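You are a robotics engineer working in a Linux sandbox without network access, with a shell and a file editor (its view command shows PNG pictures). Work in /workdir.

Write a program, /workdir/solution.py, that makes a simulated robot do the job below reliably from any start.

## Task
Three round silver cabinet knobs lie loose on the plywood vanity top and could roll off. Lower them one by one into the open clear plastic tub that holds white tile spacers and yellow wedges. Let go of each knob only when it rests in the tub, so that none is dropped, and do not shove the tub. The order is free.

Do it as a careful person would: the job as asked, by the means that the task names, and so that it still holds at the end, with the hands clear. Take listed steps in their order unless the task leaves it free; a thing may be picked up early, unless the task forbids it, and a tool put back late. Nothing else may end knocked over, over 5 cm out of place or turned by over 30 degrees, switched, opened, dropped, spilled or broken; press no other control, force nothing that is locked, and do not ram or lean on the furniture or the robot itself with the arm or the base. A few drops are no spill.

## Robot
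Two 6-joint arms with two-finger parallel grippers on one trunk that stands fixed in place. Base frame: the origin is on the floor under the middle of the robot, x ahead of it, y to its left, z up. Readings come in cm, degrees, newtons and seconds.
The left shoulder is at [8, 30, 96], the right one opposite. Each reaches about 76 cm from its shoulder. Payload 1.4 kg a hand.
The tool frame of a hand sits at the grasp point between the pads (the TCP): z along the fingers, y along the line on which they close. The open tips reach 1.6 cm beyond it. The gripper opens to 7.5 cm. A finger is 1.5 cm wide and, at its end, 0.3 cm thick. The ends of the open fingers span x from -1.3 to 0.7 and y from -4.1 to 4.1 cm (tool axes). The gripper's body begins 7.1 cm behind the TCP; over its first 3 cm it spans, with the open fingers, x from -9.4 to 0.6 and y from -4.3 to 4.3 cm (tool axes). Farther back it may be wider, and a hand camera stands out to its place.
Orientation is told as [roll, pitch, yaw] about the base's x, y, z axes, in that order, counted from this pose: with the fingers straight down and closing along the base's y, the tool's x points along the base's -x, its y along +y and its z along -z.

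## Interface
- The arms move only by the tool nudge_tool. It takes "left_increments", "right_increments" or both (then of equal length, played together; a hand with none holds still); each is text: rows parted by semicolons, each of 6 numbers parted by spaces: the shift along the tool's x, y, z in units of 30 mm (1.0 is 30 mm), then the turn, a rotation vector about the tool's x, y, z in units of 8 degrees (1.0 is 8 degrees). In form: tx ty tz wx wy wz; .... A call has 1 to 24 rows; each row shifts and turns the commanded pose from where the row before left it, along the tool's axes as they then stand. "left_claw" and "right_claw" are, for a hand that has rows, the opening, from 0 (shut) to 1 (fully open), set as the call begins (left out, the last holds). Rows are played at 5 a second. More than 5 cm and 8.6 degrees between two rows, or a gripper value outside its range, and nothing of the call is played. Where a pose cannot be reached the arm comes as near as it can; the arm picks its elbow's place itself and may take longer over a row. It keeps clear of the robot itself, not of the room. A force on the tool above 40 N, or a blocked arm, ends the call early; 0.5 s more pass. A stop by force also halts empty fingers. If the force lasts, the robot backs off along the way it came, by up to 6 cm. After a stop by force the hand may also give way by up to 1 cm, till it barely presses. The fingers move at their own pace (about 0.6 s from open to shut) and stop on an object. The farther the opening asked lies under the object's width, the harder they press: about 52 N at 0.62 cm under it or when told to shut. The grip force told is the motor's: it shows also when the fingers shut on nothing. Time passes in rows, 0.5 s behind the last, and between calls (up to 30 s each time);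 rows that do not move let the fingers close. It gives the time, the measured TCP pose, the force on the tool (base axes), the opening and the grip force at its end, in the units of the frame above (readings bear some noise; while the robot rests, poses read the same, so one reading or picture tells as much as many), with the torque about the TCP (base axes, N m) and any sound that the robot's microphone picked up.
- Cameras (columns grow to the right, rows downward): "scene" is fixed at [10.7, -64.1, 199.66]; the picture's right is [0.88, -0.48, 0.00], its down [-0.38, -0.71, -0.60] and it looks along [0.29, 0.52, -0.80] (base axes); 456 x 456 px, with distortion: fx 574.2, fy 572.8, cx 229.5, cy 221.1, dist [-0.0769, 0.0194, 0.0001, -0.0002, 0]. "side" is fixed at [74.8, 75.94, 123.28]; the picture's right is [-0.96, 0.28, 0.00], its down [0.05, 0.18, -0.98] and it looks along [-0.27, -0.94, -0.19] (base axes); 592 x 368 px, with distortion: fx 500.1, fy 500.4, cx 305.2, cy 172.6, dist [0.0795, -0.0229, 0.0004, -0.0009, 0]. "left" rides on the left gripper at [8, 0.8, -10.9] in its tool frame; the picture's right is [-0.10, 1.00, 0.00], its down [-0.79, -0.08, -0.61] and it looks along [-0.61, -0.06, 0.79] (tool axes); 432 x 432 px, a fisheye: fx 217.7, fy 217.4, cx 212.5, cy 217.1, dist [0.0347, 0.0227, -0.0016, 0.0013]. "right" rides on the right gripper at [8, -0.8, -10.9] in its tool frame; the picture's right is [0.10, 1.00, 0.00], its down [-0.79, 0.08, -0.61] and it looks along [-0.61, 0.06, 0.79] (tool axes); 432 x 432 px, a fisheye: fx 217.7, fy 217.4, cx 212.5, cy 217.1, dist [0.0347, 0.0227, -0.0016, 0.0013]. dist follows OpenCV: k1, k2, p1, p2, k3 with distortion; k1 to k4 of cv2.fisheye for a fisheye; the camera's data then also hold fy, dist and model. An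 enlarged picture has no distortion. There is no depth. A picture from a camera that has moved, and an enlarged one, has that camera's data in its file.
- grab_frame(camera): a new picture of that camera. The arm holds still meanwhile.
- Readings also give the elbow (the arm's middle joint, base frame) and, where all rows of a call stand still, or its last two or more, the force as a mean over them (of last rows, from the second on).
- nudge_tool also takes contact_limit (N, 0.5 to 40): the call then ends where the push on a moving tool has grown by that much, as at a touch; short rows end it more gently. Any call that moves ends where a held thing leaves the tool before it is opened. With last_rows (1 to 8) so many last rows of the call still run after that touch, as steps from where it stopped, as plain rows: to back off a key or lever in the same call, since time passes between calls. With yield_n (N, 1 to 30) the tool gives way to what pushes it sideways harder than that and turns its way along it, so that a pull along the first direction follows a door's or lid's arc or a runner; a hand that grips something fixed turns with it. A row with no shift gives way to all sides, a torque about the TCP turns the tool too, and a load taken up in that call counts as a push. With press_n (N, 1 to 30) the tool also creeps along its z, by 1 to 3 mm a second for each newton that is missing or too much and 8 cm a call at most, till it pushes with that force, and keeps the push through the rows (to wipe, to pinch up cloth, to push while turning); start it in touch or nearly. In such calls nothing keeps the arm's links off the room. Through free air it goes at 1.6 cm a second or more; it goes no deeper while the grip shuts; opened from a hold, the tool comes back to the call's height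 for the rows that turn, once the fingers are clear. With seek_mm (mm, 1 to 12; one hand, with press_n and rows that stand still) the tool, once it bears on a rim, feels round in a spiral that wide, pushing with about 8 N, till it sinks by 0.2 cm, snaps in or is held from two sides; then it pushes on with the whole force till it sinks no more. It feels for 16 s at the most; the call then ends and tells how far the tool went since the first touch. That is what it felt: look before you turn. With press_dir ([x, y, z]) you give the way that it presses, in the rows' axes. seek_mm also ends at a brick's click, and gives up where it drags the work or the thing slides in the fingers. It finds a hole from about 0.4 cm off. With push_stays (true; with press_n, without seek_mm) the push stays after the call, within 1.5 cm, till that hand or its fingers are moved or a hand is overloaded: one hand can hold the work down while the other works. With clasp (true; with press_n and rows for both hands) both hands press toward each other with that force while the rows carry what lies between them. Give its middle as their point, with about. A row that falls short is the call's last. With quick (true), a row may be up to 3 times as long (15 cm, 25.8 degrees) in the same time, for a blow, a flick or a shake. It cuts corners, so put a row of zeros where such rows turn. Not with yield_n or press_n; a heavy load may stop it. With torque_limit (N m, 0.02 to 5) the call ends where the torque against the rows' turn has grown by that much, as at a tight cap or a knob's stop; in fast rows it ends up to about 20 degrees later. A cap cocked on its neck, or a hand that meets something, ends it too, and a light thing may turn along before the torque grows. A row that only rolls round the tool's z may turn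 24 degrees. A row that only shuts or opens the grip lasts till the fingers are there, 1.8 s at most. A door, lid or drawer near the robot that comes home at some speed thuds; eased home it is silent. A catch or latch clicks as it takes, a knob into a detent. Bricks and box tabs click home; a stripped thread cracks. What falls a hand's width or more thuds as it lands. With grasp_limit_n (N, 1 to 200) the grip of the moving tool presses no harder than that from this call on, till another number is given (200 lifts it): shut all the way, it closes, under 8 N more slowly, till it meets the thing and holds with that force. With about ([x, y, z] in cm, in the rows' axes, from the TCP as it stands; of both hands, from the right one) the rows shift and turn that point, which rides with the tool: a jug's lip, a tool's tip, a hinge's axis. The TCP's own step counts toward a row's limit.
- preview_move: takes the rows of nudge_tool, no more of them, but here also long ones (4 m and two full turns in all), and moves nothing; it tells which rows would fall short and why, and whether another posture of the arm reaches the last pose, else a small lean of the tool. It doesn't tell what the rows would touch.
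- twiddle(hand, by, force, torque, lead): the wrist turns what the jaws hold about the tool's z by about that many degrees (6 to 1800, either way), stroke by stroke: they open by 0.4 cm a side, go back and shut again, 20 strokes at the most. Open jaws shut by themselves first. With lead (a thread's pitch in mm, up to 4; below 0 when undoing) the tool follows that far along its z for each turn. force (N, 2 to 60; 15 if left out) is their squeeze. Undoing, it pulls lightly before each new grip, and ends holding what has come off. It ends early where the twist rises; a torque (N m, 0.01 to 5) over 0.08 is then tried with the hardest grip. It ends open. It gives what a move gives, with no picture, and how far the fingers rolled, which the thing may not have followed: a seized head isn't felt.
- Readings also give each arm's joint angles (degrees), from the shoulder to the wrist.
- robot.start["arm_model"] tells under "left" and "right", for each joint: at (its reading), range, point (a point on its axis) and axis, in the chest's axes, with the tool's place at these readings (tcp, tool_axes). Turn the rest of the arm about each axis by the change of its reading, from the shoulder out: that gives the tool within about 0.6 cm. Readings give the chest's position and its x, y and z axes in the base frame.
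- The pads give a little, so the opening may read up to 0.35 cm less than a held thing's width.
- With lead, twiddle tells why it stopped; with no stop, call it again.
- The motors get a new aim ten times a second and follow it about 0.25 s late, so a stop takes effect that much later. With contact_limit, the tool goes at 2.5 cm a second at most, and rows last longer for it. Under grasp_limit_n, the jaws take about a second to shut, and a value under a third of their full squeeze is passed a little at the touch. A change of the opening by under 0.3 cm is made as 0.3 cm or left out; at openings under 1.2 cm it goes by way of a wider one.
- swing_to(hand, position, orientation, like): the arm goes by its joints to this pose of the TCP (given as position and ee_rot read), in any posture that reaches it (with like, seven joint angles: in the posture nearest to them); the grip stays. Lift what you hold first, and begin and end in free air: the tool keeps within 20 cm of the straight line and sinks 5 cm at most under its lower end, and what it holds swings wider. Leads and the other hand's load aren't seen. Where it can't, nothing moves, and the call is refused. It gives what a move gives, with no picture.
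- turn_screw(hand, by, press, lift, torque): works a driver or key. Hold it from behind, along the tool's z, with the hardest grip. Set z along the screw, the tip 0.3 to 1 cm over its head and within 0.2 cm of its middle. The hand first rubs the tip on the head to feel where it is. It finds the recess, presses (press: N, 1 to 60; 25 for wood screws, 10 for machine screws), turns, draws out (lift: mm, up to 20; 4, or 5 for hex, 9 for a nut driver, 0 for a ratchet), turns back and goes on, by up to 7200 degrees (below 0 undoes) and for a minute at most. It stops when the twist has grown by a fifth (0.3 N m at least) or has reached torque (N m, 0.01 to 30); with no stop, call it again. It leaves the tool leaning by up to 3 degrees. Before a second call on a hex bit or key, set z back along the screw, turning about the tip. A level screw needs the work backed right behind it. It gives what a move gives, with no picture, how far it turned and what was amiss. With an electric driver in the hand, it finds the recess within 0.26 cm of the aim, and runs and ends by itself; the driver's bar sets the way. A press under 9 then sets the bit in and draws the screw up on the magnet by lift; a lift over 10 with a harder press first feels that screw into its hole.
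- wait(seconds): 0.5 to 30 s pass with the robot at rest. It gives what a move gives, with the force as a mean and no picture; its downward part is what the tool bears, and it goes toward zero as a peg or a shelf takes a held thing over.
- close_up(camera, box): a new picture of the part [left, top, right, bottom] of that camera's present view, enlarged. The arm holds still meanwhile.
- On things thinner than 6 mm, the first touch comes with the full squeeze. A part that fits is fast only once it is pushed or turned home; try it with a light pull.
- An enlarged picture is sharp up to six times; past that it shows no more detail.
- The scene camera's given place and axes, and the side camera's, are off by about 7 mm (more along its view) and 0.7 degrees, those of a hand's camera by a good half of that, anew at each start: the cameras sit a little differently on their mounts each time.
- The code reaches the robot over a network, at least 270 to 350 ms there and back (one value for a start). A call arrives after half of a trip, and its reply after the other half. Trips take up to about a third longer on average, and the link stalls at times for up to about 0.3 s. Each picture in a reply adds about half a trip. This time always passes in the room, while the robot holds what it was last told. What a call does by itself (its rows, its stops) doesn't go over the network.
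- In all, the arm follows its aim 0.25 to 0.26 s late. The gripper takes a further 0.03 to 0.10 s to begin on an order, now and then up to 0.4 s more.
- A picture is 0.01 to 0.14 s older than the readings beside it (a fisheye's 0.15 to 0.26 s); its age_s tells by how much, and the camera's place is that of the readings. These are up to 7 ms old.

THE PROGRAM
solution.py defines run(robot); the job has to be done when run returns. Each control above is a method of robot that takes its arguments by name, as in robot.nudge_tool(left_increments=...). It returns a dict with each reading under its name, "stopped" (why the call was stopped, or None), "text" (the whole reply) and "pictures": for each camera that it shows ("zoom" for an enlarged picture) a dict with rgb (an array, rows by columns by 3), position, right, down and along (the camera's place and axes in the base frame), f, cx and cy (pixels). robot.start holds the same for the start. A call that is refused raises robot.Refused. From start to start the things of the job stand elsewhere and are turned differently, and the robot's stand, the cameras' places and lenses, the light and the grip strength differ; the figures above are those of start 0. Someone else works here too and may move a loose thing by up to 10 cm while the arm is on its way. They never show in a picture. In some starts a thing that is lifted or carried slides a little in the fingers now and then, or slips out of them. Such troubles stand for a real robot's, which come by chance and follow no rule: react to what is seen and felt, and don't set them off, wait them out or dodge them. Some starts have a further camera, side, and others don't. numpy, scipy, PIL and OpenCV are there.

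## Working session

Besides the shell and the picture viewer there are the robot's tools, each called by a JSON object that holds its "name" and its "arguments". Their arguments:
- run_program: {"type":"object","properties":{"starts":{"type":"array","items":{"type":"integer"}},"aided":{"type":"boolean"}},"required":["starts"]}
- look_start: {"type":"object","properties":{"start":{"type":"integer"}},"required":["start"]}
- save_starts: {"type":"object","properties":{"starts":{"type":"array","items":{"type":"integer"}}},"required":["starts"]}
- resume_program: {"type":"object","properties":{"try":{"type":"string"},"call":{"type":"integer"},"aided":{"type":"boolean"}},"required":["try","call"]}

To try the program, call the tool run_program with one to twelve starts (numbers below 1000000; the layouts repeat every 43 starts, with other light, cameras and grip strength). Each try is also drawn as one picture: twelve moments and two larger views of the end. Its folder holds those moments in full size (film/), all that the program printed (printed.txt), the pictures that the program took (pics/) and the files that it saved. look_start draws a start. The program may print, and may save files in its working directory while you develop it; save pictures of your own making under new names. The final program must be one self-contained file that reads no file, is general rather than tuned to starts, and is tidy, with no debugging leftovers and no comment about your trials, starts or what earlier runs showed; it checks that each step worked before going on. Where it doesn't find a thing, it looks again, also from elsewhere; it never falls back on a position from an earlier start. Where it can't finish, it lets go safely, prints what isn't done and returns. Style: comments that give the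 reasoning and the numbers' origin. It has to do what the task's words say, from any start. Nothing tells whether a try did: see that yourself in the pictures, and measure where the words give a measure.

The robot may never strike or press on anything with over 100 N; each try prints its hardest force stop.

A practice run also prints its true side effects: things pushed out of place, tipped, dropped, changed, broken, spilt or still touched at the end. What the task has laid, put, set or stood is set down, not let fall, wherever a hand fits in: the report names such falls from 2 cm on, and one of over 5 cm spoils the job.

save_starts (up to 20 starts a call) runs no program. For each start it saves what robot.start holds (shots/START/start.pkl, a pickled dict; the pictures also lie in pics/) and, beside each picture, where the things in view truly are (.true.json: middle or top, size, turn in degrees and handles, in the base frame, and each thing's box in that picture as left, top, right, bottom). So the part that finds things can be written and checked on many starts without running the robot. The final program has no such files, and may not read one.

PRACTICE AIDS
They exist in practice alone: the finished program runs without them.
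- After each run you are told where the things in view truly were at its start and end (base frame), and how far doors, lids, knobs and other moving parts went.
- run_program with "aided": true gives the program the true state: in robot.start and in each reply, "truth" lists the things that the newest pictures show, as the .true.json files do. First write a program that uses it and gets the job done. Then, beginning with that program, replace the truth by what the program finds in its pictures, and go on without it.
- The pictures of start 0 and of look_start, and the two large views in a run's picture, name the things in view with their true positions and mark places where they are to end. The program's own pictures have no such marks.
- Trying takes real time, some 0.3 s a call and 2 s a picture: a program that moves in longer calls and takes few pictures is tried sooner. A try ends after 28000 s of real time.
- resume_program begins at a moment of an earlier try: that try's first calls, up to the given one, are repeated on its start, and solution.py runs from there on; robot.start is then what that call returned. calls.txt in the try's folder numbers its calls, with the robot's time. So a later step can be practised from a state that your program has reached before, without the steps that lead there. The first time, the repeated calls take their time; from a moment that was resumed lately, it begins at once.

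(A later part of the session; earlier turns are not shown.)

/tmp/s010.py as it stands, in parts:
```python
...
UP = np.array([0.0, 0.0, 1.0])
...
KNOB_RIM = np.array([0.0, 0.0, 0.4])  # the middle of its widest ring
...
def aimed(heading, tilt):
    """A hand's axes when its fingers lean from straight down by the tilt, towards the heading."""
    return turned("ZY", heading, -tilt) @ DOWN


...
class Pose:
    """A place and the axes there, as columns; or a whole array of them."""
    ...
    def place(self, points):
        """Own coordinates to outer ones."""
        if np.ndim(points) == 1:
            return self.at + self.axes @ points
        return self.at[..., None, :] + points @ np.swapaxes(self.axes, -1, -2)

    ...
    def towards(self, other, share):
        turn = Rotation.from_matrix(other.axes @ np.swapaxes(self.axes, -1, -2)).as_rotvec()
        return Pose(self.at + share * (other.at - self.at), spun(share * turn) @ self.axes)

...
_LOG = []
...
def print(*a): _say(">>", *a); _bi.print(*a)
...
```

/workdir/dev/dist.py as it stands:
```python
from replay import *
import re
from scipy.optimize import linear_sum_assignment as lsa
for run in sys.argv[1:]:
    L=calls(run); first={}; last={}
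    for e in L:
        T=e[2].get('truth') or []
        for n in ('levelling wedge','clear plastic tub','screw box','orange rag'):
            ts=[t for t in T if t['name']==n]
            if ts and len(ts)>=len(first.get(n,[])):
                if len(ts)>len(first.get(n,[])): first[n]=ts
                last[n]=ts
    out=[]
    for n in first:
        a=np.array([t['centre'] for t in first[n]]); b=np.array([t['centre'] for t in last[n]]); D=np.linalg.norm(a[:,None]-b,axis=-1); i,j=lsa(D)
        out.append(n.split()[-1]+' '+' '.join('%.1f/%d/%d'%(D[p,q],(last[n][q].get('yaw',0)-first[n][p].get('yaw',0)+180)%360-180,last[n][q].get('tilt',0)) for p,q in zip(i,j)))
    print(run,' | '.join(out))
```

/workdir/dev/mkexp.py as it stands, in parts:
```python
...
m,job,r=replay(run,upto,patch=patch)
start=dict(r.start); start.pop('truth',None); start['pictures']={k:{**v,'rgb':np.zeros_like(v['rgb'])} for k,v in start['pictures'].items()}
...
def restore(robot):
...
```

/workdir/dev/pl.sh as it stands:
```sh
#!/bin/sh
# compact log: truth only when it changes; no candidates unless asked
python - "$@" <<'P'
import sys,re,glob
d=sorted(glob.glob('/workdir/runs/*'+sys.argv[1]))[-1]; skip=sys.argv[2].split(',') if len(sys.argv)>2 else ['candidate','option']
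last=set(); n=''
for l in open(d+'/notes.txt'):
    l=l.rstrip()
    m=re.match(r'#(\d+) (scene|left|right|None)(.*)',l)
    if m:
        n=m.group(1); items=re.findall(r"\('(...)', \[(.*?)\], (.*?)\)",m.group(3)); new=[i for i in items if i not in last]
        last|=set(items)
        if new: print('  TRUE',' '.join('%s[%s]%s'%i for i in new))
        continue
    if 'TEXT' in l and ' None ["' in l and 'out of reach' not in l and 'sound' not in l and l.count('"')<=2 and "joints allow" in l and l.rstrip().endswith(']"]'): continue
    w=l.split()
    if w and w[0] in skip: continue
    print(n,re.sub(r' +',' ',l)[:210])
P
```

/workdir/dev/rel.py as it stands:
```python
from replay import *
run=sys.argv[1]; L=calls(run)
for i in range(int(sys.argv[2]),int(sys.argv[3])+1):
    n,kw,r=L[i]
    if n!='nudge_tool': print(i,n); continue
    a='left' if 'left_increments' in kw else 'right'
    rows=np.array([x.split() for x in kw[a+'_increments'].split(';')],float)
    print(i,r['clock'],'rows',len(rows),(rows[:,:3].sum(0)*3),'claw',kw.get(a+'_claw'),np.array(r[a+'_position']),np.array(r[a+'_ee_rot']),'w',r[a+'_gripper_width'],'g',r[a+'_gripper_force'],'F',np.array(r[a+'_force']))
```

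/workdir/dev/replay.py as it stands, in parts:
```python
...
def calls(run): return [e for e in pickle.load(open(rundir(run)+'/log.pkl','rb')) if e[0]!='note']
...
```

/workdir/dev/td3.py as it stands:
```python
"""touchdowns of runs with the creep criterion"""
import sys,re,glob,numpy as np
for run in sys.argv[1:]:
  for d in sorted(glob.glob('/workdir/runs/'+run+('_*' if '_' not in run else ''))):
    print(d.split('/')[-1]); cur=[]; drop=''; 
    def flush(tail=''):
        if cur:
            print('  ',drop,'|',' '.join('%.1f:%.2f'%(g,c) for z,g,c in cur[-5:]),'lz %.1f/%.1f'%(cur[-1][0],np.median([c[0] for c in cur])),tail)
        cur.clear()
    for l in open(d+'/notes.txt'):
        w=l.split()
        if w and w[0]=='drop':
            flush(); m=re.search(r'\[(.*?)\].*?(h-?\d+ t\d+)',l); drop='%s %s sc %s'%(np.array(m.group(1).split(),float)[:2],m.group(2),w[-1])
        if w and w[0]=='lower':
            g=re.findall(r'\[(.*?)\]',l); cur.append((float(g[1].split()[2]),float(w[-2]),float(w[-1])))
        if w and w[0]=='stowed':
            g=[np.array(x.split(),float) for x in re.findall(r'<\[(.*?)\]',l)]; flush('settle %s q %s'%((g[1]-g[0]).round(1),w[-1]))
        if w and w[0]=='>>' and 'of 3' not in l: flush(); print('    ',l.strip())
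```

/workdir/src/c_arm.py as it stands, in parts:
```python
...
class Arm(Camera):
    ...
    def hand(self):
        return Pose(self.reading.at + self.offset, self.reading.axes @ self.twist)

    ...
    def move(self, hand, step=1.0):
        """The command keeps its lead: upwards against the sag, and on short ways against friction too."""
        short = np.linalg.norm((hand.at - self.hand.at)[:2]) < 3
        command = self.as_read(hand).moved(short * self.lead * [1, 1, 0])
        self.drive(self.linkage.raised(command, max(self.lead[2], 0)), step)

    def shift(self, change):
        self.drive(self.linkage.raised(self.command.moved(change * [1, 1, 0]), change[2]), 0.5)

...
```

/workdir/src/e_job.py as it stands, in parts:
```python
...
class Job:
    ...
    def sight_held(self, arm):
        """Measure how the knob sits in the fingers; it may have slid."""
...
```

{"name": "run_program", "arguments": {"starts": [0,16,14,6,9,19], "aided": true}}

```text
start 0: the program ran to its end; ended at 447 s after 285 calls; force stops 0; side effects: knob was dropped, not set down; picture: runs/021_start0/film.png
truly, at the start (base frame, cm): cabinet knob middle [54.1, 18.9, 90.8], turned 76.0 degrees; clear plastic tub middle [66.5, 4.9, 93.5], turned -94.0 degrees; cabinet knob middle [46.7, -11.1, 90.8], turned -66.0 degrees; cabinet knob middle [52.0, -1.1, 90.8], turned 30.0 degrees; construction screw middle [50.9, -19.5, 90.4], turned -88.0 degrees; construction screw middle [50.9, -19.5, 91.2], turned 92.0 degrees; construction screw middle [50.9, -19.5, 92.0], turned -88.0 degrees; construction screw middle [52.0, -20.1, 90.4], turned 92.0 degrees; construction screw middle [50.9, -19.5, 92.8], turned 91.0 degrees; construction screw middle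 [52.0, -20.1, 91.2], turned -88.0 degrees; construction screw middle [52.0, -20.1, 92.0], turned 92.0 degrees; construction screw middle [50.9, -19.5, 93.6], turned -88.0 degrees; construction screw middle [52.0, -20.1, 92.8], turned -88.0 degrees; construction screw middle [52.0, -20.1, 93.6], turned 91.0 degrees; construction screw middle [53.0, -19.4, 90.4], turned -89.0 degrees; construction screw middle [53.0, -19.4, 91.2], turned 92.0 degrees
truly, at the end (base frame, cm): cabinet knob middle [62.3, 0.7, 92.8], turned 81.0 degrees; clear plastic tub middle [66.4, 4.7, 93.5], turned -93.0 degrees; cabinet knob middle [71.3, 4.5, 93.6], turned -34.0 degrees; cabinet knob middle [66.3, 6.2, 93.4], turned 65.0 degrees; construction screw middle [50.9, -19.5, 93.6], turned -88.0 degrees; construction screw middle [50.9, -19.5, 92.8], turned 91.0 degrees; construction screw middle [50.9, -19.5, 92.0], turned -88.0 degrees; construction screw middle [50.9, -19.5, 90.4], turned -88.0 degrees; construction screw middle [52.0, -20.1, 93.6], turned 91.0 degrees; construction screw middle [52.0, -20.1, 92.8], turned -88.0 degrees; bit holder middle [53.6, -21.5, 94.7], turned -88.0 degrees
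truly, parts that move: screw box lid turns from 0 (shut) to 168 (open) degrees: -0 at the start, -0 to -0 on the way, -0 at the end
Setback: the knob may have been moved.
Setback: a knob slipped out of the fingers.
2 of 3 knobs were set down in the tub.
Not done: a knob is neither set down nor on the vanity. If it slipped, it may lie in the tub.

start 16: the program ran to its end; ended at 269 s after 186 calls; force stops 0; side effects: none; picture: runs/021_start16/film.png
truly, at the start (base frame, cm): cabinet knob middle [51.5, 21.1, 90.8], turned -64.0 degrees; clear plastic tub middle [66.0, -7.1, 93.5], turned -15.0 degrees; cabinet knob middle [49.4, -13.9, 90.8], turned 79.0 degrees; cabinet knob middle [53.7, -5.7, 90.8], turned 66.0 degrees; construction screw middle [50.9, -24.5, 90.4], turned -88.0 degrees; construction screw middle [50.9, -24.5, 91.2], turned 92.0 degrees; construction screw middle [50.9, -24.5, 92.0], turned -88.0 degrees; construction screw middle [50.9, -24.5, 92.8], turned 91.0 degrees; construction screw middle [50.9, -24.5, 93.6], turned -88.0 degrees; construction screw middle [52.0, -25.1, 90.4], turned 92.0 degrees; construction screw middle [52.0, -25.1, 91.2], turned -88.0 degrees; construction screw middle [52.0, -25.1, 92.0], turned 92.0 degrees; construction screw middle [52.0, -25.1, 92.8], turned -88.0 degrees; construction screw middle [52.0, -25.1, 93.6], turned 91.0 degrees; construction screw middle [53.0, -24.4, 91.2], turned 92.0 degrees; construction screw middle [53.0, -24.4, 92.0], turned -88.0 degrees
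truly, at the end (base frame, cm): cabinet knob middle [69.3, -4.3, 93.6], turned -101.0 degrees; clear plastic tub middle [66.0, -7.1, 93.5], turned -16.0 degrees; cabinet knob middle [66.1, -8.8, 93.7], turned 129.0 degrees; cabinet knob middle [69.8, -8.2, 94.0], turned 68.0 degrees; construction screw middle [50.9, -24.5, 93.6], turned -88.0 degrees; construction screw middle [50.9, -24.5, 92.8], turned 91.0 degrees; construction screw middle [50.9, -24.5, 92.0], turned -88.0 degrees; construction screw middle [50.9, -24.5, 91.2], turned 92.0 degrees; construction screw middle [50.9, -24.5, 90.4], turned -88.0 degrees; construction screw middle [52.0, -25.1, 93.6], turned 91.0 degrees; construction screw middle [52.0, -25.1, 92.8], turned -88.0 degrees; construction screw middle [52.0, -25.1, 92.0], turned 92.0 degrees; construction screw middle [52.0, -25.1, 91.2], turned -88.0 degrees; bit holder middle [53.6, -26.5, 94.7], turned -88.0 degrees; construction screw middle [52.0, -25.1, 90.4], turned 92.0 degrees; construction screw middle [53.0, -24.4, 93.6], turned -89.0 degrees
truly, parts that move: left chest top drawer slides from 0 (shut) to 412 (open) mm: 0 at the start, 0 to 0 on the way, 0 at the end; screw box lid turns from 0 (shut) to 168 (open) degrees: -0 at the start, -0 to -0 on the way, -0 at the end
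Setback: the knob is not where it was.
3 of 3 knobs were set down in the tub.

start 14: the program ran to its end; ended at 738 s after 497 calls; force stops 0; side effects: knob was dropped, not set down; picture: runs/021_start14/film.png
truly, at the start (base frame, cm): cabinet knob middle [60.3, 14.8, 90.8], turned -42.0 degrees; clear plastic tub middle [62.8, -15.2, 93.5], turned -5.0 degrees; cabinet knob middle [48.2, 1.2, 90.8], turned 7.0 degrees; cabinet knob middle [47.1, 8.2, 90.8], turned 46.0 degrees; construction screw middle [45.9, -24.5, 90.4], turned -88.0 degrees; construction screw middle [45.9, -24.5, 91.2], turned 92.0 degrees; construction screw middle [45.9, -24.5, 92.0], turned -88.0 degrees; construction screw middle [45.9, -24.5, 92.8], turned 91.0 degrees; construction screw middle [47.0, -25.1, 90.4], turned 92.0 degrees; construction screw middle [45.9, -24.5, 93.6], turned -88.0 degrees; construction screw middle [47.0, -25.1, 91.2], turned -88.0 degrees; construction screw middle [47.0, -25.1, 92.0], turned 92.0 degrees; construction screw middle [47.0, -25.1, 92.8], turned -88.0 degrees; construction screw middle [47.0, -25.1, 93.6], turned 91.0 degrees; construction screw middle [48.0, -24.4, 90.4], turned -89.0 degrees; construction screw middle [48.0, -24.4, 91.2], turned 92.0 degrees
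truly, at the end (base frame, cm): cabinet knob middle [62.5, -17.7, 93.6], turned -59.0 degrees; clear plastic tub middle [62.8, -15.2, 93.5], turned -5.0 degrees; cabinet knob middle [65.5, -15.4, 93.9], turned -30.0 degrees; cabinet knob middle [49.7, 5.5, 90.7], turned -152.0 degrees; construction screw middle [45.9, -24.5, 93.6], turned -88.0 degrees; construction screw middle [45.9, -24.5, 92.8], turned 91.0 degrees; construction screw middle [45.9, -24.5, 92.0], turned -88.0 degrees; construction screw middle [45.9, -24.5, 91.2], turned 92.0 degrees; construction screw middle [47.0, -25.1, 93.6], turned 91.0 degrees; construction screw middle [47.0, -25.1, 92.8], turned -88.0 degrees; construction screw middle [45.9, -24.5, 90.4], turned -88.0 degrees; construction screw middle [47.0, -25.1, 92.0], turned 92.0 degrees; bit holder middle [48.6, -26.5, 94.7], turned -88.0 degrees; construction screw middle [47.0, -25.1, 91.2], turned -88.0 degrees; construction screw middle [47.0, -25.1, 90.4], turned 92.0 degrees; screw box middle [48.5, -24.7, 98.0], turned -88.0 degrees
truly, parts that move: left chest top drawer slides from 0 (shut) to 412 (open) mm: 0 at the start, 0 to 0 on the way, 0 at the end; screw box lid turns from 0 (shut) to 168 (open) degrees: -0 at the start, -0 to -0 on the way, -0 at the end
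Setback: a knob slipped out of the fingers.
Setback: a knob slipped out of the fingers.
Setback: the knob is not where it was.
Setback: a knob slipped out of the fingers.
Setback: the knob is not where it was.
Setback: the knob is not where it was.
Setback: the right arm has no clear way.
Setback: the right arm has no clear way.
Setback: the right arm has no clear way.
Setback: the right arm has no clear way.
Setback: the right arm has no clear way.
2 of 3 knobs were set down in the tub.
Not done: a knob is neither set down nor on the vanity. If it slipped, it may lie in the tub.

start 6: the program ran to its end; ended at 558 s after 395 calls; force stops 0; side effects: none; picture: runs/021_start6/film.png
truly, at the start (base frame, cm): cabinet knob middle [56.9, 24.5, 90.8], turned -23.0 degrees; clear plastic tub middle [66.4, -0.1, 93.5], turned -77.0 degrees; cabinet knob middle [53.6, -7.6, 90.8], turned -135.0 degrees; cabinet knob middle [48.6, 18.8, 90.8], turned 131.0 degrees; construction screw middle [50.9, -19.5, 90.4], turned -88.0 degrees; construction screw middle [50.9, -19.5, 91.2], turned 92.0 degrees; construction screw middle [50.9, -19.5, 92.0], turned -88.0 degrees; construction screw middle [52.0, -20.1, 90.4], turned 92.0 degrees; construction screw middle [50.9, -19.5, 92.8], turned 91.0 degrees; construction screw middle [52.0, -20.1, 91.2], turned -88.0 degrees; construction screw middle [50.9, -19.5, 93.6], turned -88.0 degrees; construction screw middle [52.0, -20.1, 92.0], turned 92.0 degrees; construction screw middle [52.0, -20.1, 92.8], turned -88.0 degrees; construction screw middle [52.0, -20.1, 93.6], turned 91.0 degrees; construction screw middle [53.0, -19.4, 90.4], turned -89.0 degrees; construction screw middle [53.0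, -19.4, 91.2], turned 92.0 degrees
truly, at the end (base frame, cm): cabinet knob middle [68.5, 3.0, 93.7], turned 153.0 degrees; clear plastic tub middle [66.4, -0.1, 93.5], turned -77.0 degrees; cabinet knob middle [66.9, -0.5, 93.6], turned -122.0 degrees; cabinet knob middle [69.8, -0.6, 93.6], turned 90.0 degrees
truly, parts that move: screw box lid turns from 0 (shut) to 168 (open) degrees: -0 at the start, -0 to -0 on the way, -0 at the end; left chest top drawer slides from 0 (shut) to 412 (open) mm: 0 at the start, 0 to 0 on the way, 0 at the end
Setback: a knob slipped out of the fingers.
Setback: a knob slipped out of the fingers.
3 of 3 knobs were set down in the tub.

start 9: the program ran to its end; ended at 354 s after 245 calls; force stops 0; side effects: screw box was pushed out of place; picture: runs/021_start9/film.png
truly, at the start (base frame, cm): cabinet knob middle [59.9, 15.5, 90.8], turned 156.0 degrees; clear plastic tub middle [63.0, -2.4, 93.5], turned -2.0 degrees; cabinet knob middle [49.8, -15.5, 90.8], turned -10.0 degrees; cabinet knob middle [41.1, 3.1, 90.8], turned -2.0 degrees; construction screw middle [45.9, -24.5, 90.4], turned -88.0 degrees; construction screw middle [45.9, -24.5, 91.2], turned 92.0 degrees; construction screw middle [45.9, -24.5, 92.0], turned -88.0 degrees; construction screw middle [45.9, -24.5, 92.8], turned 91.0 degrees; construction screw middle [47.0, -25.1, 90.4], turned 92.0 degrees; construction screw middle [45.9, -24.5, 93.6], turned -88.0 degrees; construction screw middle [47.0, -25.1, 91.2], turned -88.0 degrees; construction screw middle [47.0, -25.1, 92.0], turned 92.0 degrees; construction screw middle [47.0, -25.1, 92.8], turned -88.0 degrees; construction screw middle [47.0, -25.1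, 93.6], turned 91.0 degrees; construction screw middle [48.0, -24.4, 90.4], turned -89.0 degrees; construction screw middle [48.0, -24.4, 91.2], turned 92.0 degrees
truly, at the end (base frame, cm): cabinet knob middle [63.6, -4.3, 93.6], turned 116.0 degrees; clear plastic tub middle [63.0, -2.4, 93.5], turned -2.0 degrees; cabinet knob middle [65.9, 1.3, 93.6], turned 85.0 degrees; cabinet knob middle [67.0, -2.5, 94.0], turned -29.0 degrees; bit holder middle [52.4, -25.0, 94.7], turned -133.0 degrees; construction screw middle [52.2, -22.8, 93.6], turned 46.0 degrees; construction screw middle [52.2, -22.8, 92.8], turned -134.0 degrees; construction screw middle [52.2, -22.8, 92.0], turned 47.0 degrees; screw box middle [53.6, -23.7, 98.0], turned -133.0 degrees; construction screw middle [52.2, -22.8, 91.2], turned -133.0 degrees; construction screw middle [51.9, -21.7, 93.6], turned -133.0 degrees; construction screw middle [53.8, -24.2, 93.6], turned 46.0 degrees; construction screw middle [51.9, -21.7, 92.8], turned 46.0 degrees; construction screw middle [52.2, -22.8, 90.4], turned 47.0 degrees; construction screw middle [53.8, -24.2, 92.8], turned -134.0 degrees; construction screw middle [51.9, -21.7, 92.0], turned -133.0 degrees
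truly, parts that move: left chest top drawer slides from 0 (shut) to 412 (open) mm: 0 at the start, 0 to 0 on the way, 0 at the end; screw box lid turns from 0 (shut) to 168 (open) degrees: -0 at the start, -0 to -0 on the way, -0 at the end
3 of 3 knobs were set down in the tub.

start 19: the program ran to its end; ended at 303 s after 209 calls; force stops 0; side effects: none; picture: runs/021_start19/film.png
truly, at the start (base frame, cm): cabinet knob middle [47.4, 18.4, 90.8], turned -32.0 degrees; clear plastic tub middle [64.3, 1.2, 93.5], turned -90.0 degrees; cabinet knob middle [47.4, 0.4, 90.8], turned 84.0 degrees; cabinet knob middle [62.9, 11.7, 90.8], turned -71.0 degrees; construction screw middle [50.9, -19.5, 90.4], turned -88.0 degrees; construction screw middle [50.9, -19.5, 91.2], turned 92.0 degrees; construction screw middle [50.9, -19.5, 92.0], turned -88.0 degrees; construction screw middle [52.0, -20.1, 90.4], turned 92.0 degrees; construction screw middle [50.9, -19.5, 92.8], turned 91.0 degrees; construction screw middle [52.0, -20.1, 91.2], turned -88.0 degrees; construction screw middle [52.0, -20.1, 92.0], turned 92.0 degrees; construction screw middle [50.9, -19.5, 93.6], turned -88.0 degrees; construction screw middle [52.0, -20.1, 92.8], turned -88.0 degrees; construction screw middle [52.0, -20.1, 93.6], turned 91.0 degrees; construction screw middle [53.0, -19.4, 90.4], turned -89.0 degrees; construction screw middle [53.0, -19.4, 91.2], turned 92.0 degrees
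truly, at the end (base frame, cm): cabinet knob middle [64.8, -3.0, 93.9], turned -85.0 degrees; clear plastic tub middle [64.3, 1.2, 93.5], turned -90.0 degrees; cabinet knob middle [68.4, 2.8, 93.7], turned 58.0 degrees; cabinet knob middle [65.1, 1.1, 93.4], turned 3.0 degrees; construction screw middle [50.9, -19.5, 93.6], turned -88.0 degrees; construction screw middle [50.9, -19.5, 92.8], turned 91.0 degrees; construction screw middle [50.9, -19.5, 92.0], turned -88.0 degrees; construction screw middle [50.9, -19.5, 91.2], turned 92.0 degrees
truly, parts that move: left chest top drawer slides from 0 (shut) to 412 (open) mm: 0 at the start, 0 to 0 on the way, 0 at the end; screw box lid turns from 0 (shut) to 168 (open) degrees: -0 at the start, -0 to -0 on the way, -0 at the end
Setback: the knob is not where it was.
Setback: the left arm has no clear way.
Setback: the left arm has no clear way.
3 of 3 knobs were set down in the tub.
```

```bash
cd /workdir; python dev/td3.py 021; cd dev; python dist.py 021_start0 021_start16 021_start14 021_start6 021_start9 021_start19; python st.py 021
```

```text
021_start0
     >> Setback: the knob may have been moved.
   [-0.75 -0.8 ] h-4 t50 sc -0.19 | 0.4:0.00 0.5:0.06 0.4:0.10 0.1:0.14 0.1:0.18 lz -0.5/-0.4 settle [ 0.2  0.2 -0.2] q 0.42
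     >> Setback: a knob slipped out of the fingers.
   [0.  3.2] h-14 t55 sc 0.56 | 0.2:0.09 0.2:0.06 0.2:0.13 0.2:0.12 0.1:0.39 lz -0.3/-0.0 settle [ 0.5 -0.1 -0.3] q 0.45
     >> Not done: a knob is neither set down nor on the vanity. If it slipped, it may lie in the tub.
021_start14
     >> Setback: a knob slipped out of the fingers.
   [ 2.25 -0.  ] h-6 t43 sc 2.20 | 0.1:0.12 -0.2:0.05 -0.2:0.10 -0.3:0.07 -0.2:0.32 lz -0.9/-0.4 settle [ 0.8 -0.1  0. ] q 0.60
     >> Setback: a knob slipped out of the fingers.
     >> Setback: the knob is not where it was.
   [-0.75 -2.4 ] h-6 t34 sc 0.69 | 0.6:0.01 0.1:-0.07 0.3:0.01 -0.1:0.01 -0.2:0.26 lz -0.4/-0.4 settle [ 0.2 -0.1  0.1] q 0.53
     >> Setback: a knob slipped out of the fingers.
     >> Setback: the knob is not where it was.
     >> Setback: the knob is not where it was.
     >> Setback: the right arm has no clear way.
     >> Setback: the right arm has no clear way.
     >> Setback: the right arm has no clear way.
     >> Setback: the right arm has no clear way.
     >> Setback: the right arm has no clear way.
     >> Not done: a knob is neither set down nor on the vanity. If it slipped, it may lie in the tub.
021_start16
     >> Setback: the knob is not where it was.
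   [ 0.  -1.6] h-8 t49 sc -0.10 | 1.2:0.00 1.2:0.05 0.6:0.00 0.1:0.06 0.0:0.19 lz -0.1/-0.3 settle [ 0.  -0.1 -0. ] q 0.53
   [2.25 4.  ] h12 t56 sc 0.03 | -0.3:-0.08 -0.3:-0.06 -0.4:0.00 -0.4:0.13 -0.3:0.24 lz -1.2/-0.2 settle [-0.  -0.3  1.5] q 0.20
   [ 3.75 -0.  ] h2 t56 sc 0.51 | 0.4:0.03 0.4:0.06 0.2:0.02 0.1:0.15 0.1:0.21 lz -0.8/-0.5 settle [-0.3 -0.2  0. ] q 0.45
021_start19
     >> Setback: the knob is not where it was.
   [ 3. -0.] h-67 t61 sc -0.20 | 0.0:-0.00 0.0:0.01 -0.0:0.03 -0.1:0.13 -0.1:0.36 lz -1.0/-0.3 settle [-0.1  0.3 -0.2] q 0.54
   [-2.25  3.2 ] h7 t64 sc 0.07 | -0.2:0.01 -0.1:0.00 -0.2:0.05 -0.2:0.10 -0.2:0.29 lz -0.9/-0.2 settle [ 0.  -0.4 -0.4] q 0.49
     >> Setback: the left arm has no clear way.
     >> Setback: the left arm has no clear way.
   [0.  0.8] h-7 t53 sc -0.41 | 0.3:-0.02 0.1:0.04 0.1:0.07 0.1:0.08 -0.0:0.16 lz -1.0/-0.7 settle [-0.3 -0.3 -0.2] q 0.49
021_start6
   [1.5 3.2] h17 t65 sc -0.27 | -0.3:-0.01 -0.3:0.03 -0.3:0.09 -0.3:0.12 -0.4:0.17 lz -1.2/-0.5 settle [-0.2 -0.2 -0.1] q 0.52
   [ 0. -0.] h17 t56 sc -0.79 | 0.9:0.00 0.3:0.04 0.1:0.01 -0.1:0.15 -0.1:0.23 lz -0.3/-0.1 settle [-0.1 -0.1 -0.3] q 0.51
     >> Setback: a knob slipped out of the fingers.
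     >> Setback: a knob slipped out of the fingers.
   [-3.   2.4] h27 t67 sc -0.35 | 0.1:0.04 0.1:0.05 0.1:0.06 0.1:0.08 -0.0:0.24 lz -1.2/-0.4 settle [-0.5 -1.  -0.7] q 0.25
021_start9
   [2.25 4.  ] h34 t53 sc 0.44 | -0.0:0.00 -0.2:0.01 -0.1:0.06 -0.2:0.11 -0.2:0.20 lz -1.0/-0.3 settle [-0.2 -0.1  0.3] q 0.18
   [ 0.  -1.6] h4 t46 sc 0.50 | 0.9:0.02 0.1:-0.09 -0.0:-0.02 -0.0:-0.02 -0.2:0.31 lz -0.2/-0.1 settle [-0.1 -0.2  0.2] q 0.53
   [ 3.75 -0.  ] h14 t53 sc 0.55 | 0.4:-0.02 0.3:-0.01 0.1:-0.02 0.1:0.09 0.1:0.28 lz -0.7/-0.3 settle [-0.3 -0.2  0.1] q 0.33
021_start0 tub 0.2/1/0 | box 0.0/0/0 | wedge 0.0/0/0 0.0/0/0 0.0/0/0 0.0/0/0 0.0/0/0
021_start16 tub 0.0/-1/0 | wedge 0.2/0/0 0.1/0/0 0.0/0/0 0.0/0/0 0.5/7/0 | rag 0.0/0/0 | box 0.0/0/0
021_start14 tub 0.0/0/0 | box 0.0/0/0 | rag 0.0/0/0 | wedge 0.4/0/0 0.0/1/0 0.0/1/0 0.0/0/0 0.0/0/0
021_start6 tub 0.0/0/0 | box 0.0/0/0 | wedge 0.0/1/0 0.0/0/0 0.1/0/0 0.0/0/0 0.1/0/0 | rag 0.0/0/0
021_start9 tub 0.0/0/0 | box 5.2/-45/0 | rag 0.0/0/0 | wedge 0.0/0/0 0.3/0/0 0.0/0/0 0.4/2/0 0.7/-9/0
021_start19 tub 0.0/0/0 | box 0.0/0/0 | wedge 1.2/4/0 0.8/2/0 0.0/0/0 0.8/-1/0 0.3/-1/0
021  0 at [-0.9 -0.5  4.3] t 7 -> d [-0.3  0.4 -0.3] t14 end d [-0.4  0.2 -0.5] t7
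021  0 at [-0.1  3.9  4.2] t17 -> d [ 0.1  0.9 -0.2] t7 end d [ 0.1  0.9 -0.2] t7
021 14 at [2.8 0.  4.3] t 2 -> d [-0.1 -0.   0. ] t7 end d [-0.1 -0.   0. ] t7
021 14 at [2.7 0.  4.3] t 7 -> d [0. 0. 0.] t7 end d [0. 0. 0.] t7
021 16 at [ 0.4 -1.5  4.2] t 7 -> d [ 0.1 -0.1 -0.1] t5 end d [ 0.1 -0.1 -0.1] t4
021 16 at [2.2 3.9 4.4] t15 -> d [ 0.3 -0.6 -0.3] t32 end d [ 0.3 -0.3 -0.4] t23
021 16 at [ 3.9 -0.1  4.6] t15 -> d [ 0.1  0.  -0.2] t7 end d [ 0.1  0.  -0.2] t7
021 19 at [3.3 0.3 4.5] t20 -> d [ 0.2  0.1 -0.2] t7 end d [ 0.9  0.2 -0.2] t7
021 19 at [-1.9  3.5  4.5] t24 -> d [ 0.3  0.6 -0.4] t12 end d [ 0.3  0.6 -0.4] t7
021 19 at [3.4 0.4 4.3] t 7 -> d [0.8 0.1 0. ] t7 end d [0.8 0.1 0. ] t7
021  6 at [1.4 3.3 4.2] t19 -> d [-0.2  0.  -0.1] t9 end d [-0.1 -0.1 -0.2] t13
021  6 at [0.2 0.3 4.3] t16 -> d [-0.2  0.1 -0.3] t7 end d [ 0.3  0.1 -0.3] t7
021  6 at [-3.   2.3  4.6] t131 -> d [ 0.4  0.4 -0.5] t114 end d [ 0.4  0.4 -0.5] t114
021  9 at [2.6 3.8 4.3] t 5 -> d [ 0.2 -0.4 -0.3] t23 end d [ 0.2  0.  -0.3] t25
021  9 at [ 0.5 -1.7  4.2] t 5 -> d [ 0.1 -0.2 -0.1] t7 end d [ 0.2 -0.2 -0.2] t6
021  9 at [ 4.  -0.1  4.6] t13 -> d [-0.   0.1 -0.2] t7 end d [-0.   0.1 -0.2] t7
```

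```bash
cd /workdir; for r in 021_start0 021_start6 021_start14; do echo == $r; dev/pl.sh $r candidate,option,sight,box,look,stayed,mount,learnt,ways,task | cut -c1-170 | grep -B7 -A2 "slipped out" | grep -v "2 of 3"; done
```

```text
== 021_start0
101  shut 3.02
  TRUE cab[54.1, 19.0, 92.0]1
106  held [-0.31 0. -0.08] 0.18 0.41 3.02
106  drop [0. 3.2 2.93] <[70.24 2.63 93. ] h-14 t56.5> <[ 70.14 2.67 100.87] h-15 t63.0> 0.44
106  via left <[ 54.5 17.28 100.87] h-15 t52.6>
106  via left <[ 62.4 4.7 100.87] h-15 t63.0>
106 #108 TEXT 163.6 stopped in row 8 (left hand): the held thing left the tool; the commanded pose is now the measured one ['stopped in row 8 (left hand): the held thing 
106 >> Setback: a knob slipped out of the fingers.
106  via left <[18.01 50.79 96.1 ] h60 t5.0>
  TRUE cab[62.3, 0.7, 92.8]120 cle[66.4, 4.7, 93.5]-93.0 cab[66.3, 6.2, 93.4]7
== 021_start6
245  shut 2.92
245  shut 2.89
  TRUE cab[52.9, 12.6, 90.9]0
249  held [-0.08 0.04 -0.28] 0.02 0.36 2.89
249  drop [-3. 2.4 3.26] <[68.19 4.25 93.53] h27 t64.0> <[ 68.07 4.18 101.06] h27 t70.3> 0.27
249  via right <[ 52.91 13.56 101.06] h43 t53.2>
249 #250 TEXT 346.7 stopped in row 6 (right hand): the held thing left the tool; the commanded pose is now the measured one ['stopped in row 6 (right hand): the held thin
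249 >> Setback: a knob slipped out of the fingers.
249  via right <[ 18.01 -50.8 96.1 ] h-60 t5.0>
  TRUE cab[57.4, 13.7, 90.7]109
--
325  shut 2.85
325  shut 2.85
  TRUE cab[53.2, 6.4, 92.2]109
330  held [-0.87 0.04 -0.61] 0.14 0.54 2.85
330  drop [-3. 2.4 3.26] <[67.53 3.85 93.38] h37 t61.0> <[ 67.42 3.79 100.92] h36 t67.2> 0.38
330  via right <[ 51.99 7.43 100.92] h2 t50.1>
330 #331 TEXT 462.6 stopped in row 5 (right hand): the held thing left the tool; the commanded pose is now the measured one ['stopped in row 5 (right hand): the held thin
330 >> Setback: a knob slipped out of the fingers.
330  via right <[ 18.01 -50.8 96.1 ] h-60 t5.0>
  TRUE cab[53.1, 8.4, 90.7]109
== 021_start14
90  shut 3.08
90  shut 3.04
  TRUE cab[47.0, 8.1, 91.7]0
95  held [-0.32 0.01 -0.03] 0.22 0.40 3.04
95  drop [ 2.25 -0. 3.21] <[ 65.12 -16.35 92.99] h-6 t40.0> <[ 65.02 -16.37 100.58] h-4 t46.9> 2.24
95  via right <[ 47.2 7.03 102.58] h42 t40.5>
95 #96 TEXT 140.5 stopped in row 6 (right hand): the held thing left the tool; the commanded pose is now the measured one ['heard: thud', 'stopped in row 6 (right hand): 
95 >> Setback: a knob slipped out of the fingers.
95  via right <[ 18.01 -50.77 96.1 ] h-60 t5.0>
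  TRUE cab[46.3, 15.1, 90.7]109
--
177  shut 2.85
177  shut 2.81
  TRUE cab[46.0, 14.9, 90.7]110
181  held [-0.41 -0.03 -0.69] 0.41 0.44 2.81
181  drop [-0.75 -2.4 3.07] <[ 61.78 -18.62 93.6 ] h-6 t34.0> <[ 61.58 -18.67 101.34] h-3 t41.7> 0.77
181  via right <[ 46.09 12.99 101.34] h78 t52.9>
181 #182 TEXT 276.5 stopped in row 5 (right hand): the held thing left the tool; the commanded pose is now the measured one ['stopped in row 5 (right hand): the held thin
181 >> Setback: a knob slipped out of the fingers.
181  via right <[ 18.01 -50.77 96.1 ] h-60 t5.0>
  TRUE cab[45.0, 18.9, 90.7]109
--
287  shut 2.81
287  shut 2.77
  TRUE cab[44.9, 16.8, 90.7]109
291  held [-0.8 -0. -0.93] 0.42 0.35 2.77
291  drop [-0.75 1.6 2.98] <[ 62.94 -14.45 92.89] h-6 t38.5> <[ 62.83 -14.49 100.71] h-3 t45.8> 1.18
291  via right <[ 44.82 16.97 100.71] h76 t53.7>
291 #292 TEXT 452.3 stopped in row 6 (right hand): the held thing left the tool; the commanded pose is now the measured one ['stopped in row 6 (right hand): the held thin
291 >> Setback: a knob slipped out of the fingers.
291  via right <[ 28.23 -35.94 96.1 ] h-15 t5.0>
291  via right <[ 18.01 -50.77 96.1 ] h-60 t5.0>
```

```bash
cd /workdir/dev; python rel.py 021_start0 101 109 | cut -c1-210; echo; python rel.py 021_start14 90 97| cut -c1-210; echo; python rel.py 021_start14 178 183| cut -c1-210; echo; python rel.py 021_start6 246 251| cut -c1-210; python - <<'E'
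from replay import *
for run,n in (('021_start0',108),('021_start14',96),('021_start6',250),('021_start6',331)):
    print([l for l in calls(run)[n][2]['text'].split('\n') if not l.startswith(('left_','right_','chest'))])
E
```

```text
101 close_up
102 151.4 rows 3 [0. 0. 0.] claw 0.0 [53.73 19.28 90.98] [ -1.2 -39.5 -14.3] w 3.08 g 10.4 F [-5.7  0.4 -1. ]
103 152.9 rows 3 [0. 0. 0.] claw 0.0 [53.74 19.29 90.98] [ -1.2 -39.5 -14.3] w 3.02 g 34.1 F [-5.3  2.2 -0.1]
104 154.4 rows 3 [-1.4  -0.04 -1.53] claw None [53.72 19.26 91.42] [ -1.3 -39.9 -14.3] w 3.02 g 33.8 F [-0.9  0.8 -3.7]
105 155.6 rows 2 [-0.7   0.02 -0.5 ] claw None [53.75 19.26 92.21] [ -1.2 -40.6 -14.3] w 3.02 g 33.4 F [ 0.1 -0.1 -2.8]
106 close_up
107 160.2 rows 5 [-6.83 -0.15 -6.97] claw None [ 53.49  19.43 101.93] [ -1.1 -52.1 -14.3] w 3.02 g 33.7 F [-0.4  0.7 -4. ]
108 163.6 rows 8 [ -5.06 -10.24   8.96] claw None [ 60.73   7.09 103.29] [ -5.3 -64.   -9.9] w 0.0 g 40.1 F [ 3.2 -1.2 -0.3]
109 169.1 rows 23 [ 11.42  54.32 -18.87] claw None [18.08 52.83 97.42] [-0.9 -5.2 60.6] w 0.0 g 40.0 F [ 0.1 -1.  -0.6]

90 close_up
91 128.8 rows 3 [0. 0. 0.] claw 0.0 [46.36  8.45 92.3 ] [  1.6 -43.1  40.8] w 3.08 g 11.5 F [-0.5 -0.7  1.3]
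92 130.3 rows 3 [0. 0. 0.] claw 0.0 [46.36  8.45 92.3 ] [  1.6 -43.1  40.8] w 3.04 g 33.9 F [-0.6 -0.7  1.1]
93 131.7 rows 3 [-1.6   0.05 -1.59] claw None [46.2   8.33 92.71] [  1.6 -43.3  40.6] w 3.04 g 34.1 F [ 2.7  3.3 -1.3]
94 133.0 rows 2 [-0.82  0.01 -0.39] claw None [46.27  8.3  93.26] [  1.7 -43.7  40.6] w 3.04 g 34.4 F [ 3.2  3.2 -1.9]
95 close_up
96 140.5 rows 6 [-8.29  0.25 -8.44] claw None [ 46.57   8.43 106.87] [  1.9 -45.7  40.3] w 0.0 g 38.2 F [-0.1  0.5  1.6]
97 144.1 rows 14 [ 18.04 -23.49 -13.23] claw None [ 31.85 -21.4  102.84] [ 11.  -26.  -16.1] w 0.0 g 38.7 F [3.3 2.1 4. ]

178 267.4 rows 3 [0. 0. 0.] claw 0.0 [46.18 14.69 92.74] [  2.8 -45.9  81.9] w 2.85 g 12.2 F [-1.1 -0.3  1.3]
179 268.9 rows 3 [0. 0. 0.] claw 0.0 [46.18 14.69 92.74] [  2.8 -45.9  81.9] w 2.81 g 34.3 F [-2.9 -1.   0.2]
180 270.4 rows 3 [-1.49  0.02 -1.34] claw None [46.01 14.49 92.88] [  3.1 -45.4  81.7] w 2.81 g 34.2 F [ 1.   1.5 -2.5]
181 close_up
182 276.5 rows 6 [-8.04 -0.1  -7.1 ] claw None [ 46.01  14.59 100.87] [ -5.5 -51.2  88.3] w 0.0 g 7.9 F [1.2 1.5 1.2]
183 281.1 rows 19 [ 21.53  -8.42 -22.85] claw None [ 32.04 -16.99  99.86] [ 18.5 -29.6   3.5] w 0.0 g 8.0 F [2.4 2.1 1. ]

246 339.4 rows 3 [0. 0. 0.] claw 0.0 [53.2  12.52 91.38] [ -2.7 -43.2  45.3] w 2.92 g 14.6 F [5.1 5.7 2.7]
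247 340.9 rows 3 [0. 0. 0.] claw 0.0 [53.23 12.54 91.37] [ -2.7 -43.3  45.3] w 2.89 g 36.1 F [5.5 5.1 1.9]
248 342.3 rows 3 [-1.41 -0.06 -1.42] claw None [52.97 12.3  91.46] [ -2.6 -43.2  45.3] w 2.89 g 35.7 F [6.5 6.1 0.3]
249 close_up
250 346.7 rows 6 [-8.14 -0.38 -7.5 ] claw None [ 52.93  12.13 102.61] [ -3.4 -53.5  45.8] w 0.0 g 0.1 F [-7.4 -6.5 -3.9]
251 350.4 rows 14 [ 18.27 -23.34 -18.72] claw None [ 36.36 -19.59 100.45] [ 11.4 -29.8 -12.7] w 0.0 g 41.7 F [2.7 2.5 0.9]
['clock: 163.6', "left joints allow a turn about the tool's z of: [120.0, -110.0]", 'stopped in row 8 (left hand): the held thing left the tool; the commanded pose is now the measured one']
['clock: 140.5', "right joints allow a turn about the tool's z of: [110.0, -120.0]", 'heard: thud', 'stopped in row 6 (right hand): the held thing left the tool; the commanded pose is now the measured one']
['clock: 346.7', "right joints allow a turn about the tool's z of: [120.0, -110.0]", 'stopped in row 6 (right hand): the held thing left the tool; the commanded pose is now the measured one']
['clock: 462.6', "right joints allow a turn about the tool's z of: [70.0, -20.0]", 'stopped in row 5 (right hand): the held thing left the tool; the commanded pose is now the measured one']
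```

```bash
cd /workdir/runs; ls 021_start0; tail -5 021_start0/printed.txt; grep -il "slip" 0*/printed.txt; cat 021_start0/*.json 2>/dev/null | head -30
```

```text
calls.txt
film
film.png
log.pkl
notes.txt
pics
printed.txt
solution.py
Setback: the knob may have been moved.
Setback: a knob slipped out of the fingers.
2 of 3 knobs were set down in the tub.
Not done: a knob is neither set down nor on the vanity. If it slipped, it may lie in the tub.
006_start1/printed.txt
006_start3/printed.txt
007_start1/printed.txt
007_start18/printed.txt
007_start2/printed.txt
007_start3/printed.txt
007_start4/printed.txt
007_start8/printed.txt
010_start2/printed.txt
021_start0/printed.txt
021_start14/printed.txt
021_start6/printed.txt
```

```bash
cd /workdir/dev; cat > x4.py <<'E'

def run(robot):
    job=restore(robot); arm=job.arms[1]
    try:
        for k in range(7):
            arm.shift(1.6*UP); r=_LOG[-1][2]
            print(k,arm.hand.at,arm.width,r['right_gripper_force'],r['clock'])
            job.sight_held(arm); print('   held',arm.held.place(KNOB_RIM),[(t['centre'],t['tilt']) for t in _LOG[-1][2]['truth'] if 'knob' in t['name']])
    except Setback as s: print(s,arm.hand.at,_LOG[-1][2]['right_gripper_force'])
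E
python mkexp.py 021_start14 181 x4.py
```

```text
Setback: a knob slipped out of the fingers.
9224 dict_keys(['tub', 'box', 'loose', 'stowed'])
```

{"name": "resume_program", "arguments": {"try": "021_start14", "call": 181, "aided": true}}

```text
start 14: the program ran to its end; ended at 273 s after 2 calls; force stops 0; side effects: knob is still touched; picture: runs/022_start14/film.png
truly, at the start (base frame, cm): cabinet knob middle [60.3, 14.8, 90.8], turned -42.0 degrees; clear plastic tub middle [62.8, -15.2, 93.5], turned -5.0 degrees; cabinet knob middle [48.2, 1.2, 90.8], turned 7.0 degrees; cabinet knob middle [47.1, 8.2, 90.8], turned 46.0 degrees; construction screw middle [45.9, -24.5, 90.4], turned -88.0 degrees; construction screw middle [45.9, -24.5, 91.2], turned 92.0 degrees; construction screw middle [45.9, -24.5, 92.0], turned -88.0 degrees; construction screw middle [45.9, -24.5, 92.8], turned 91.0 degrees; construction screw middle [47.0, -25.1, 90.4], turned 92.0 degrees; construction screw middle [45.9, -24.5, 93.6], turned -88.0 degrees; construction screw middle [47.0, -25.1, 91.2], turned -88.0 degrees; construction screw middle [47.0, -25.1, 92.0], turned 92.0 degrees; construction screw middle [47.0, -25.1, 92.8], turned -88.0 degrees; construction screw middle [47.0, -25.1, 93.6], turned 91.0 degrees; construction screw middle [48.0, -24.4, 90.4], turned -89.0 degrees; construction screw middle [48.0, -24.4, 91.2], turned 92.0 degrees
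truly, at the end (base frame, cm): cabinet knob middle [55.8, 9.4, 90.9], turned -13.0 degrees; clear plastic tub middle [62.8, -15.2, 93.5], turned -5.0 degrees; cabinet knob middle [65.5, -15.4, 93.9], turned -30.0 degrees; cabinet knob middle [46.1, 15.0, 92.2], turned 11.0 degrees; left chest top drawer middle [61.1, 17.1, 72.1], slid to 0.0 (shut 0.0, open 41.2); tile spacer middle [58.8, -10.2, 91.2], turned -5.0 degrees; tile spacer middle [58.8, -10.1, 90.2], turned 34.0 degrees; tile spacer middle [58.9, -10.1, 90.7], turned 17.0 degrees; orange rag middle [72.8, 22.5, 91.4], its own corners [[65.2, 25.6, 89.9], [67.5, 11.7, 90.0], [78.3, 16.0, 89.9], [79.2, 29.6, 89.9]], 39% lying open; tile spacer middle [61.8, -10.3, 91.2], turned -3.0 degrees; tile spacer middle [61.8, -10.3, 90.7], turned 32.0 degrees; tile spacer middle [61.7, -10.4, 90.2], turned 22.0 degrees; tile spacer middle [58.6, -13.2, 91.2], turned 7.0 degrees; tile spacer middle [58.6, -13.2, 90.7], turned 17.0 degrees; tile spacer middle [58.5, -13.2, 90.2], turned -26.0 degrees; levelling wedge middle [63.0, -10.4, 92.2], turned -4.0 degrees
truly, parts that move: left chest top drawer slides from 0 (shut) to 412 (open) mm: 0 at the start, 0 to 0 on the way, 0 at the end; screw box lid turns from 0 (shut) to 168 (open) degrees: -0 at the start, -0 to -0 on the way, -0 at the end
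0 [46.23 13.01 91.91] 2.81 33.6 272.6
CRASH Traceback (most recent call last):
  File "solution.py", line 1574, in run
    try: _run(_Spy(robot))
         ~~~~^^^^^^^^^^^^^
  File "solution.py", line 1537, in run
    job.sight_held(arm); print('   held',arm.held.place(KNOB_RIM),[(t['centre'],t['tilt']) for t in _LOG[-1][2]['truth'] if 'knob' in t['name']])
                                                                                                    ~~~~~~~~~~~^^^^^^^^^
TypeError: list indices must be integers or slices, not str
```

```bash
cd /workdir/dev; cat > x4.py <<'E'

def last(): return [e for e in _LOG if e[0]!='note'][-1][2]
def run(robot):
    job=restore(robot); arm=job.arms[1]
    try:
        for k in range(9):
            arm.shift(1.6*UP); r=last()
            job.sight_held(arm); print(k,arm.hand.at,arm.width,r['right_gripper_force'],r['clock'],'held',arm.held.place(KNOB_RIM),[(t['centre'],t['tilt']) for t in last()['truth'] if 'knob' in t['name']][:1])
    except Setback as s: print(s,arm.hand.at,last()['right_gripper_force'])
E
python mkexp.py 021_start14 181 x4.py
```

```text
Setback: a knob slipped out of the fingers.
9224 dict_keys(['tub', 'box', 'loose', 'stowed'])
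```

{"name": "resume_program", "arguments": {"try": "021_start14", "call": 181, "aided": true}}

```text
start 14: the program ran to its end; ended at 275 s after 3 calls; force stops 0; side effects: none; picture: runs/023_start14/film.png
truly, at the start (base frame, cm): cabinet knob middle [60.3, 14.8, 90.8], turned -42.0 degrees; clear plastic tub middle [62.8, -15.2, 93.5], turned -5.0 degrees; cabinet knob middle [48.2, 1.2, 90.8], turned 7.0 degrees; cabinet knob middle [47.1, 8.2, 90.8], turned 46.0 degrees; construction screw middle [45.9, -24.5, 90.4], turned -88.0 degrees; construction screw middle [45.9, -24.5, 91.2], turned 92.0 degrees; construction screw middle [45.9, -24.5, 92.0], turned -88.0 degrees; construction screw middle [45.9, -24.5, 92.8], turned 91.0 degrees; construction screw middle [47.0, -25.1, 90.4], turned 92.0 degrees; construction screw middle [45.9, -24.5, 93.6], turned -88.0 degrees; construction screw middle [47.0, -25.1, 91.2], turned -88.0 degrees; construction screw middle [47.0, -25.1, 92.0], turned 92.0 degrees; construction screw middle [47.0, -25.1, 92.8], turned -88.0 degrees; construction screw middle [47.0, -25.1, 93.6], turned 91.0 degrees; construction screw middle [48.0, -24.4, 90.4], turned -89.0 degrees; construction screw middle [48.0, -24.4, 91.2], turned 92.0 degrees
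truly, at the end (base frame, cm): cabinet knob middle [55.8, 9.4, 90.9], turned -13.0 degrees; clear plastic tub middle [62.8, -15.2, 93.5], turned -5.0 degrees; cabinet knob middle [65.5, -15.4, 93.9], turned -30.0 degrees; cabinet knob middle [45.9, 15.4, 90.7], turned 8.0 degrees; left chest top drawer middle [61.1, 17.1, 72.1], slid to 0.0 (shut 0.0, open 41.2); orange rag middle [72.8, 22.5, 91.4], its own corners [[65.2, 25.6, 89.9], [67.5, 11.7, 90.0], [78.3, 16.0, 89.9], [79.2, 29.6, 89.9]], 39% lying open; levelling wedge middle [63.0, -10.4, 92.2], turned -4.0 degrees; levelling wedge middle [62.6, -12.8, 92.2], turned 176.0 degrees; tile spacer middle [58.2, -16.4, 91.2], turned -10.0 degrees; foam knee pad middle [75.5, -2.5, 92.9]; levelling wedge middle [63.2, -15.1, 92.2], turned -7.0 degrees; levelling wedge middle [63.0, -17.6, 92.2], turned 174.0 degrees; tile spacer middle [57.9, -19.5, 91.2], turned -13.0 degrees; tile spacer middle [58.0, -19.5, 90.7], turned 20.0 degrees; tile spacer middle [58.0, -19.5, 90.2], turned -35.0 degrees; tile spacer middle [60.9, -19.8, 91.2], turned -1.0 degrees
truly, parts that move: left chest top drawer slides from 0 (shut) to 412 (open) mm: 0 at the start, 0 to 0 on the way, 0 at the end
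0 [46.28 13.15 92.2 ] 2.81 33.6 272.6 held [-0.34 -0.02 -0.74] [([55.8, 9.4, 90.9], 0)]
a knob slipped out of the fingers [46.24 13.14 93.51] 0.0
```

```bash
cd /workdir/dev; cat > x5.py <<'E'

def last(): return [e for e in _LOG if e[0]!='note'][-1][2]
def run(robot):
    job=restore(robot); arm=job.arms[0]
    goal=Pose([62.4,4.7,100.87],aimed(-15,63)); start=arm.hand
    try:
        for k in range(1,9):
            arm.move(start.towards(goal,k/8),step=1); r=last()
            job.sight_held(arm); print(k,arm.hand.at,arm.width,r['left_gripper_force'],r['clock'],'held',arm.held.place(KNOB_RIM),[(t['centre'],t['tilt']) for t in last()['truth'] if 'knob' in t['name'] and t['centre'][2]>95])
        for k in range(4):
            arm.move(goal.towards(start,0.5*(1-k%2)),step=2); r=last(); print('fast',arm.width,r['left_gripper_force'],r['clock'])
        job.sight_held(arm); print(arm.held.place(KNOB_RIM))
    except Setback as s: print(s,arm.hand.at,last()['left_gripper_force'],last()['clock'])
E
python mkexp.py 021_start0 107 x5.py
```

```text
Setback: the knob may have been moved.
8884 dict_keys(['tub', 'box', 'loose', 'stowed'])
```

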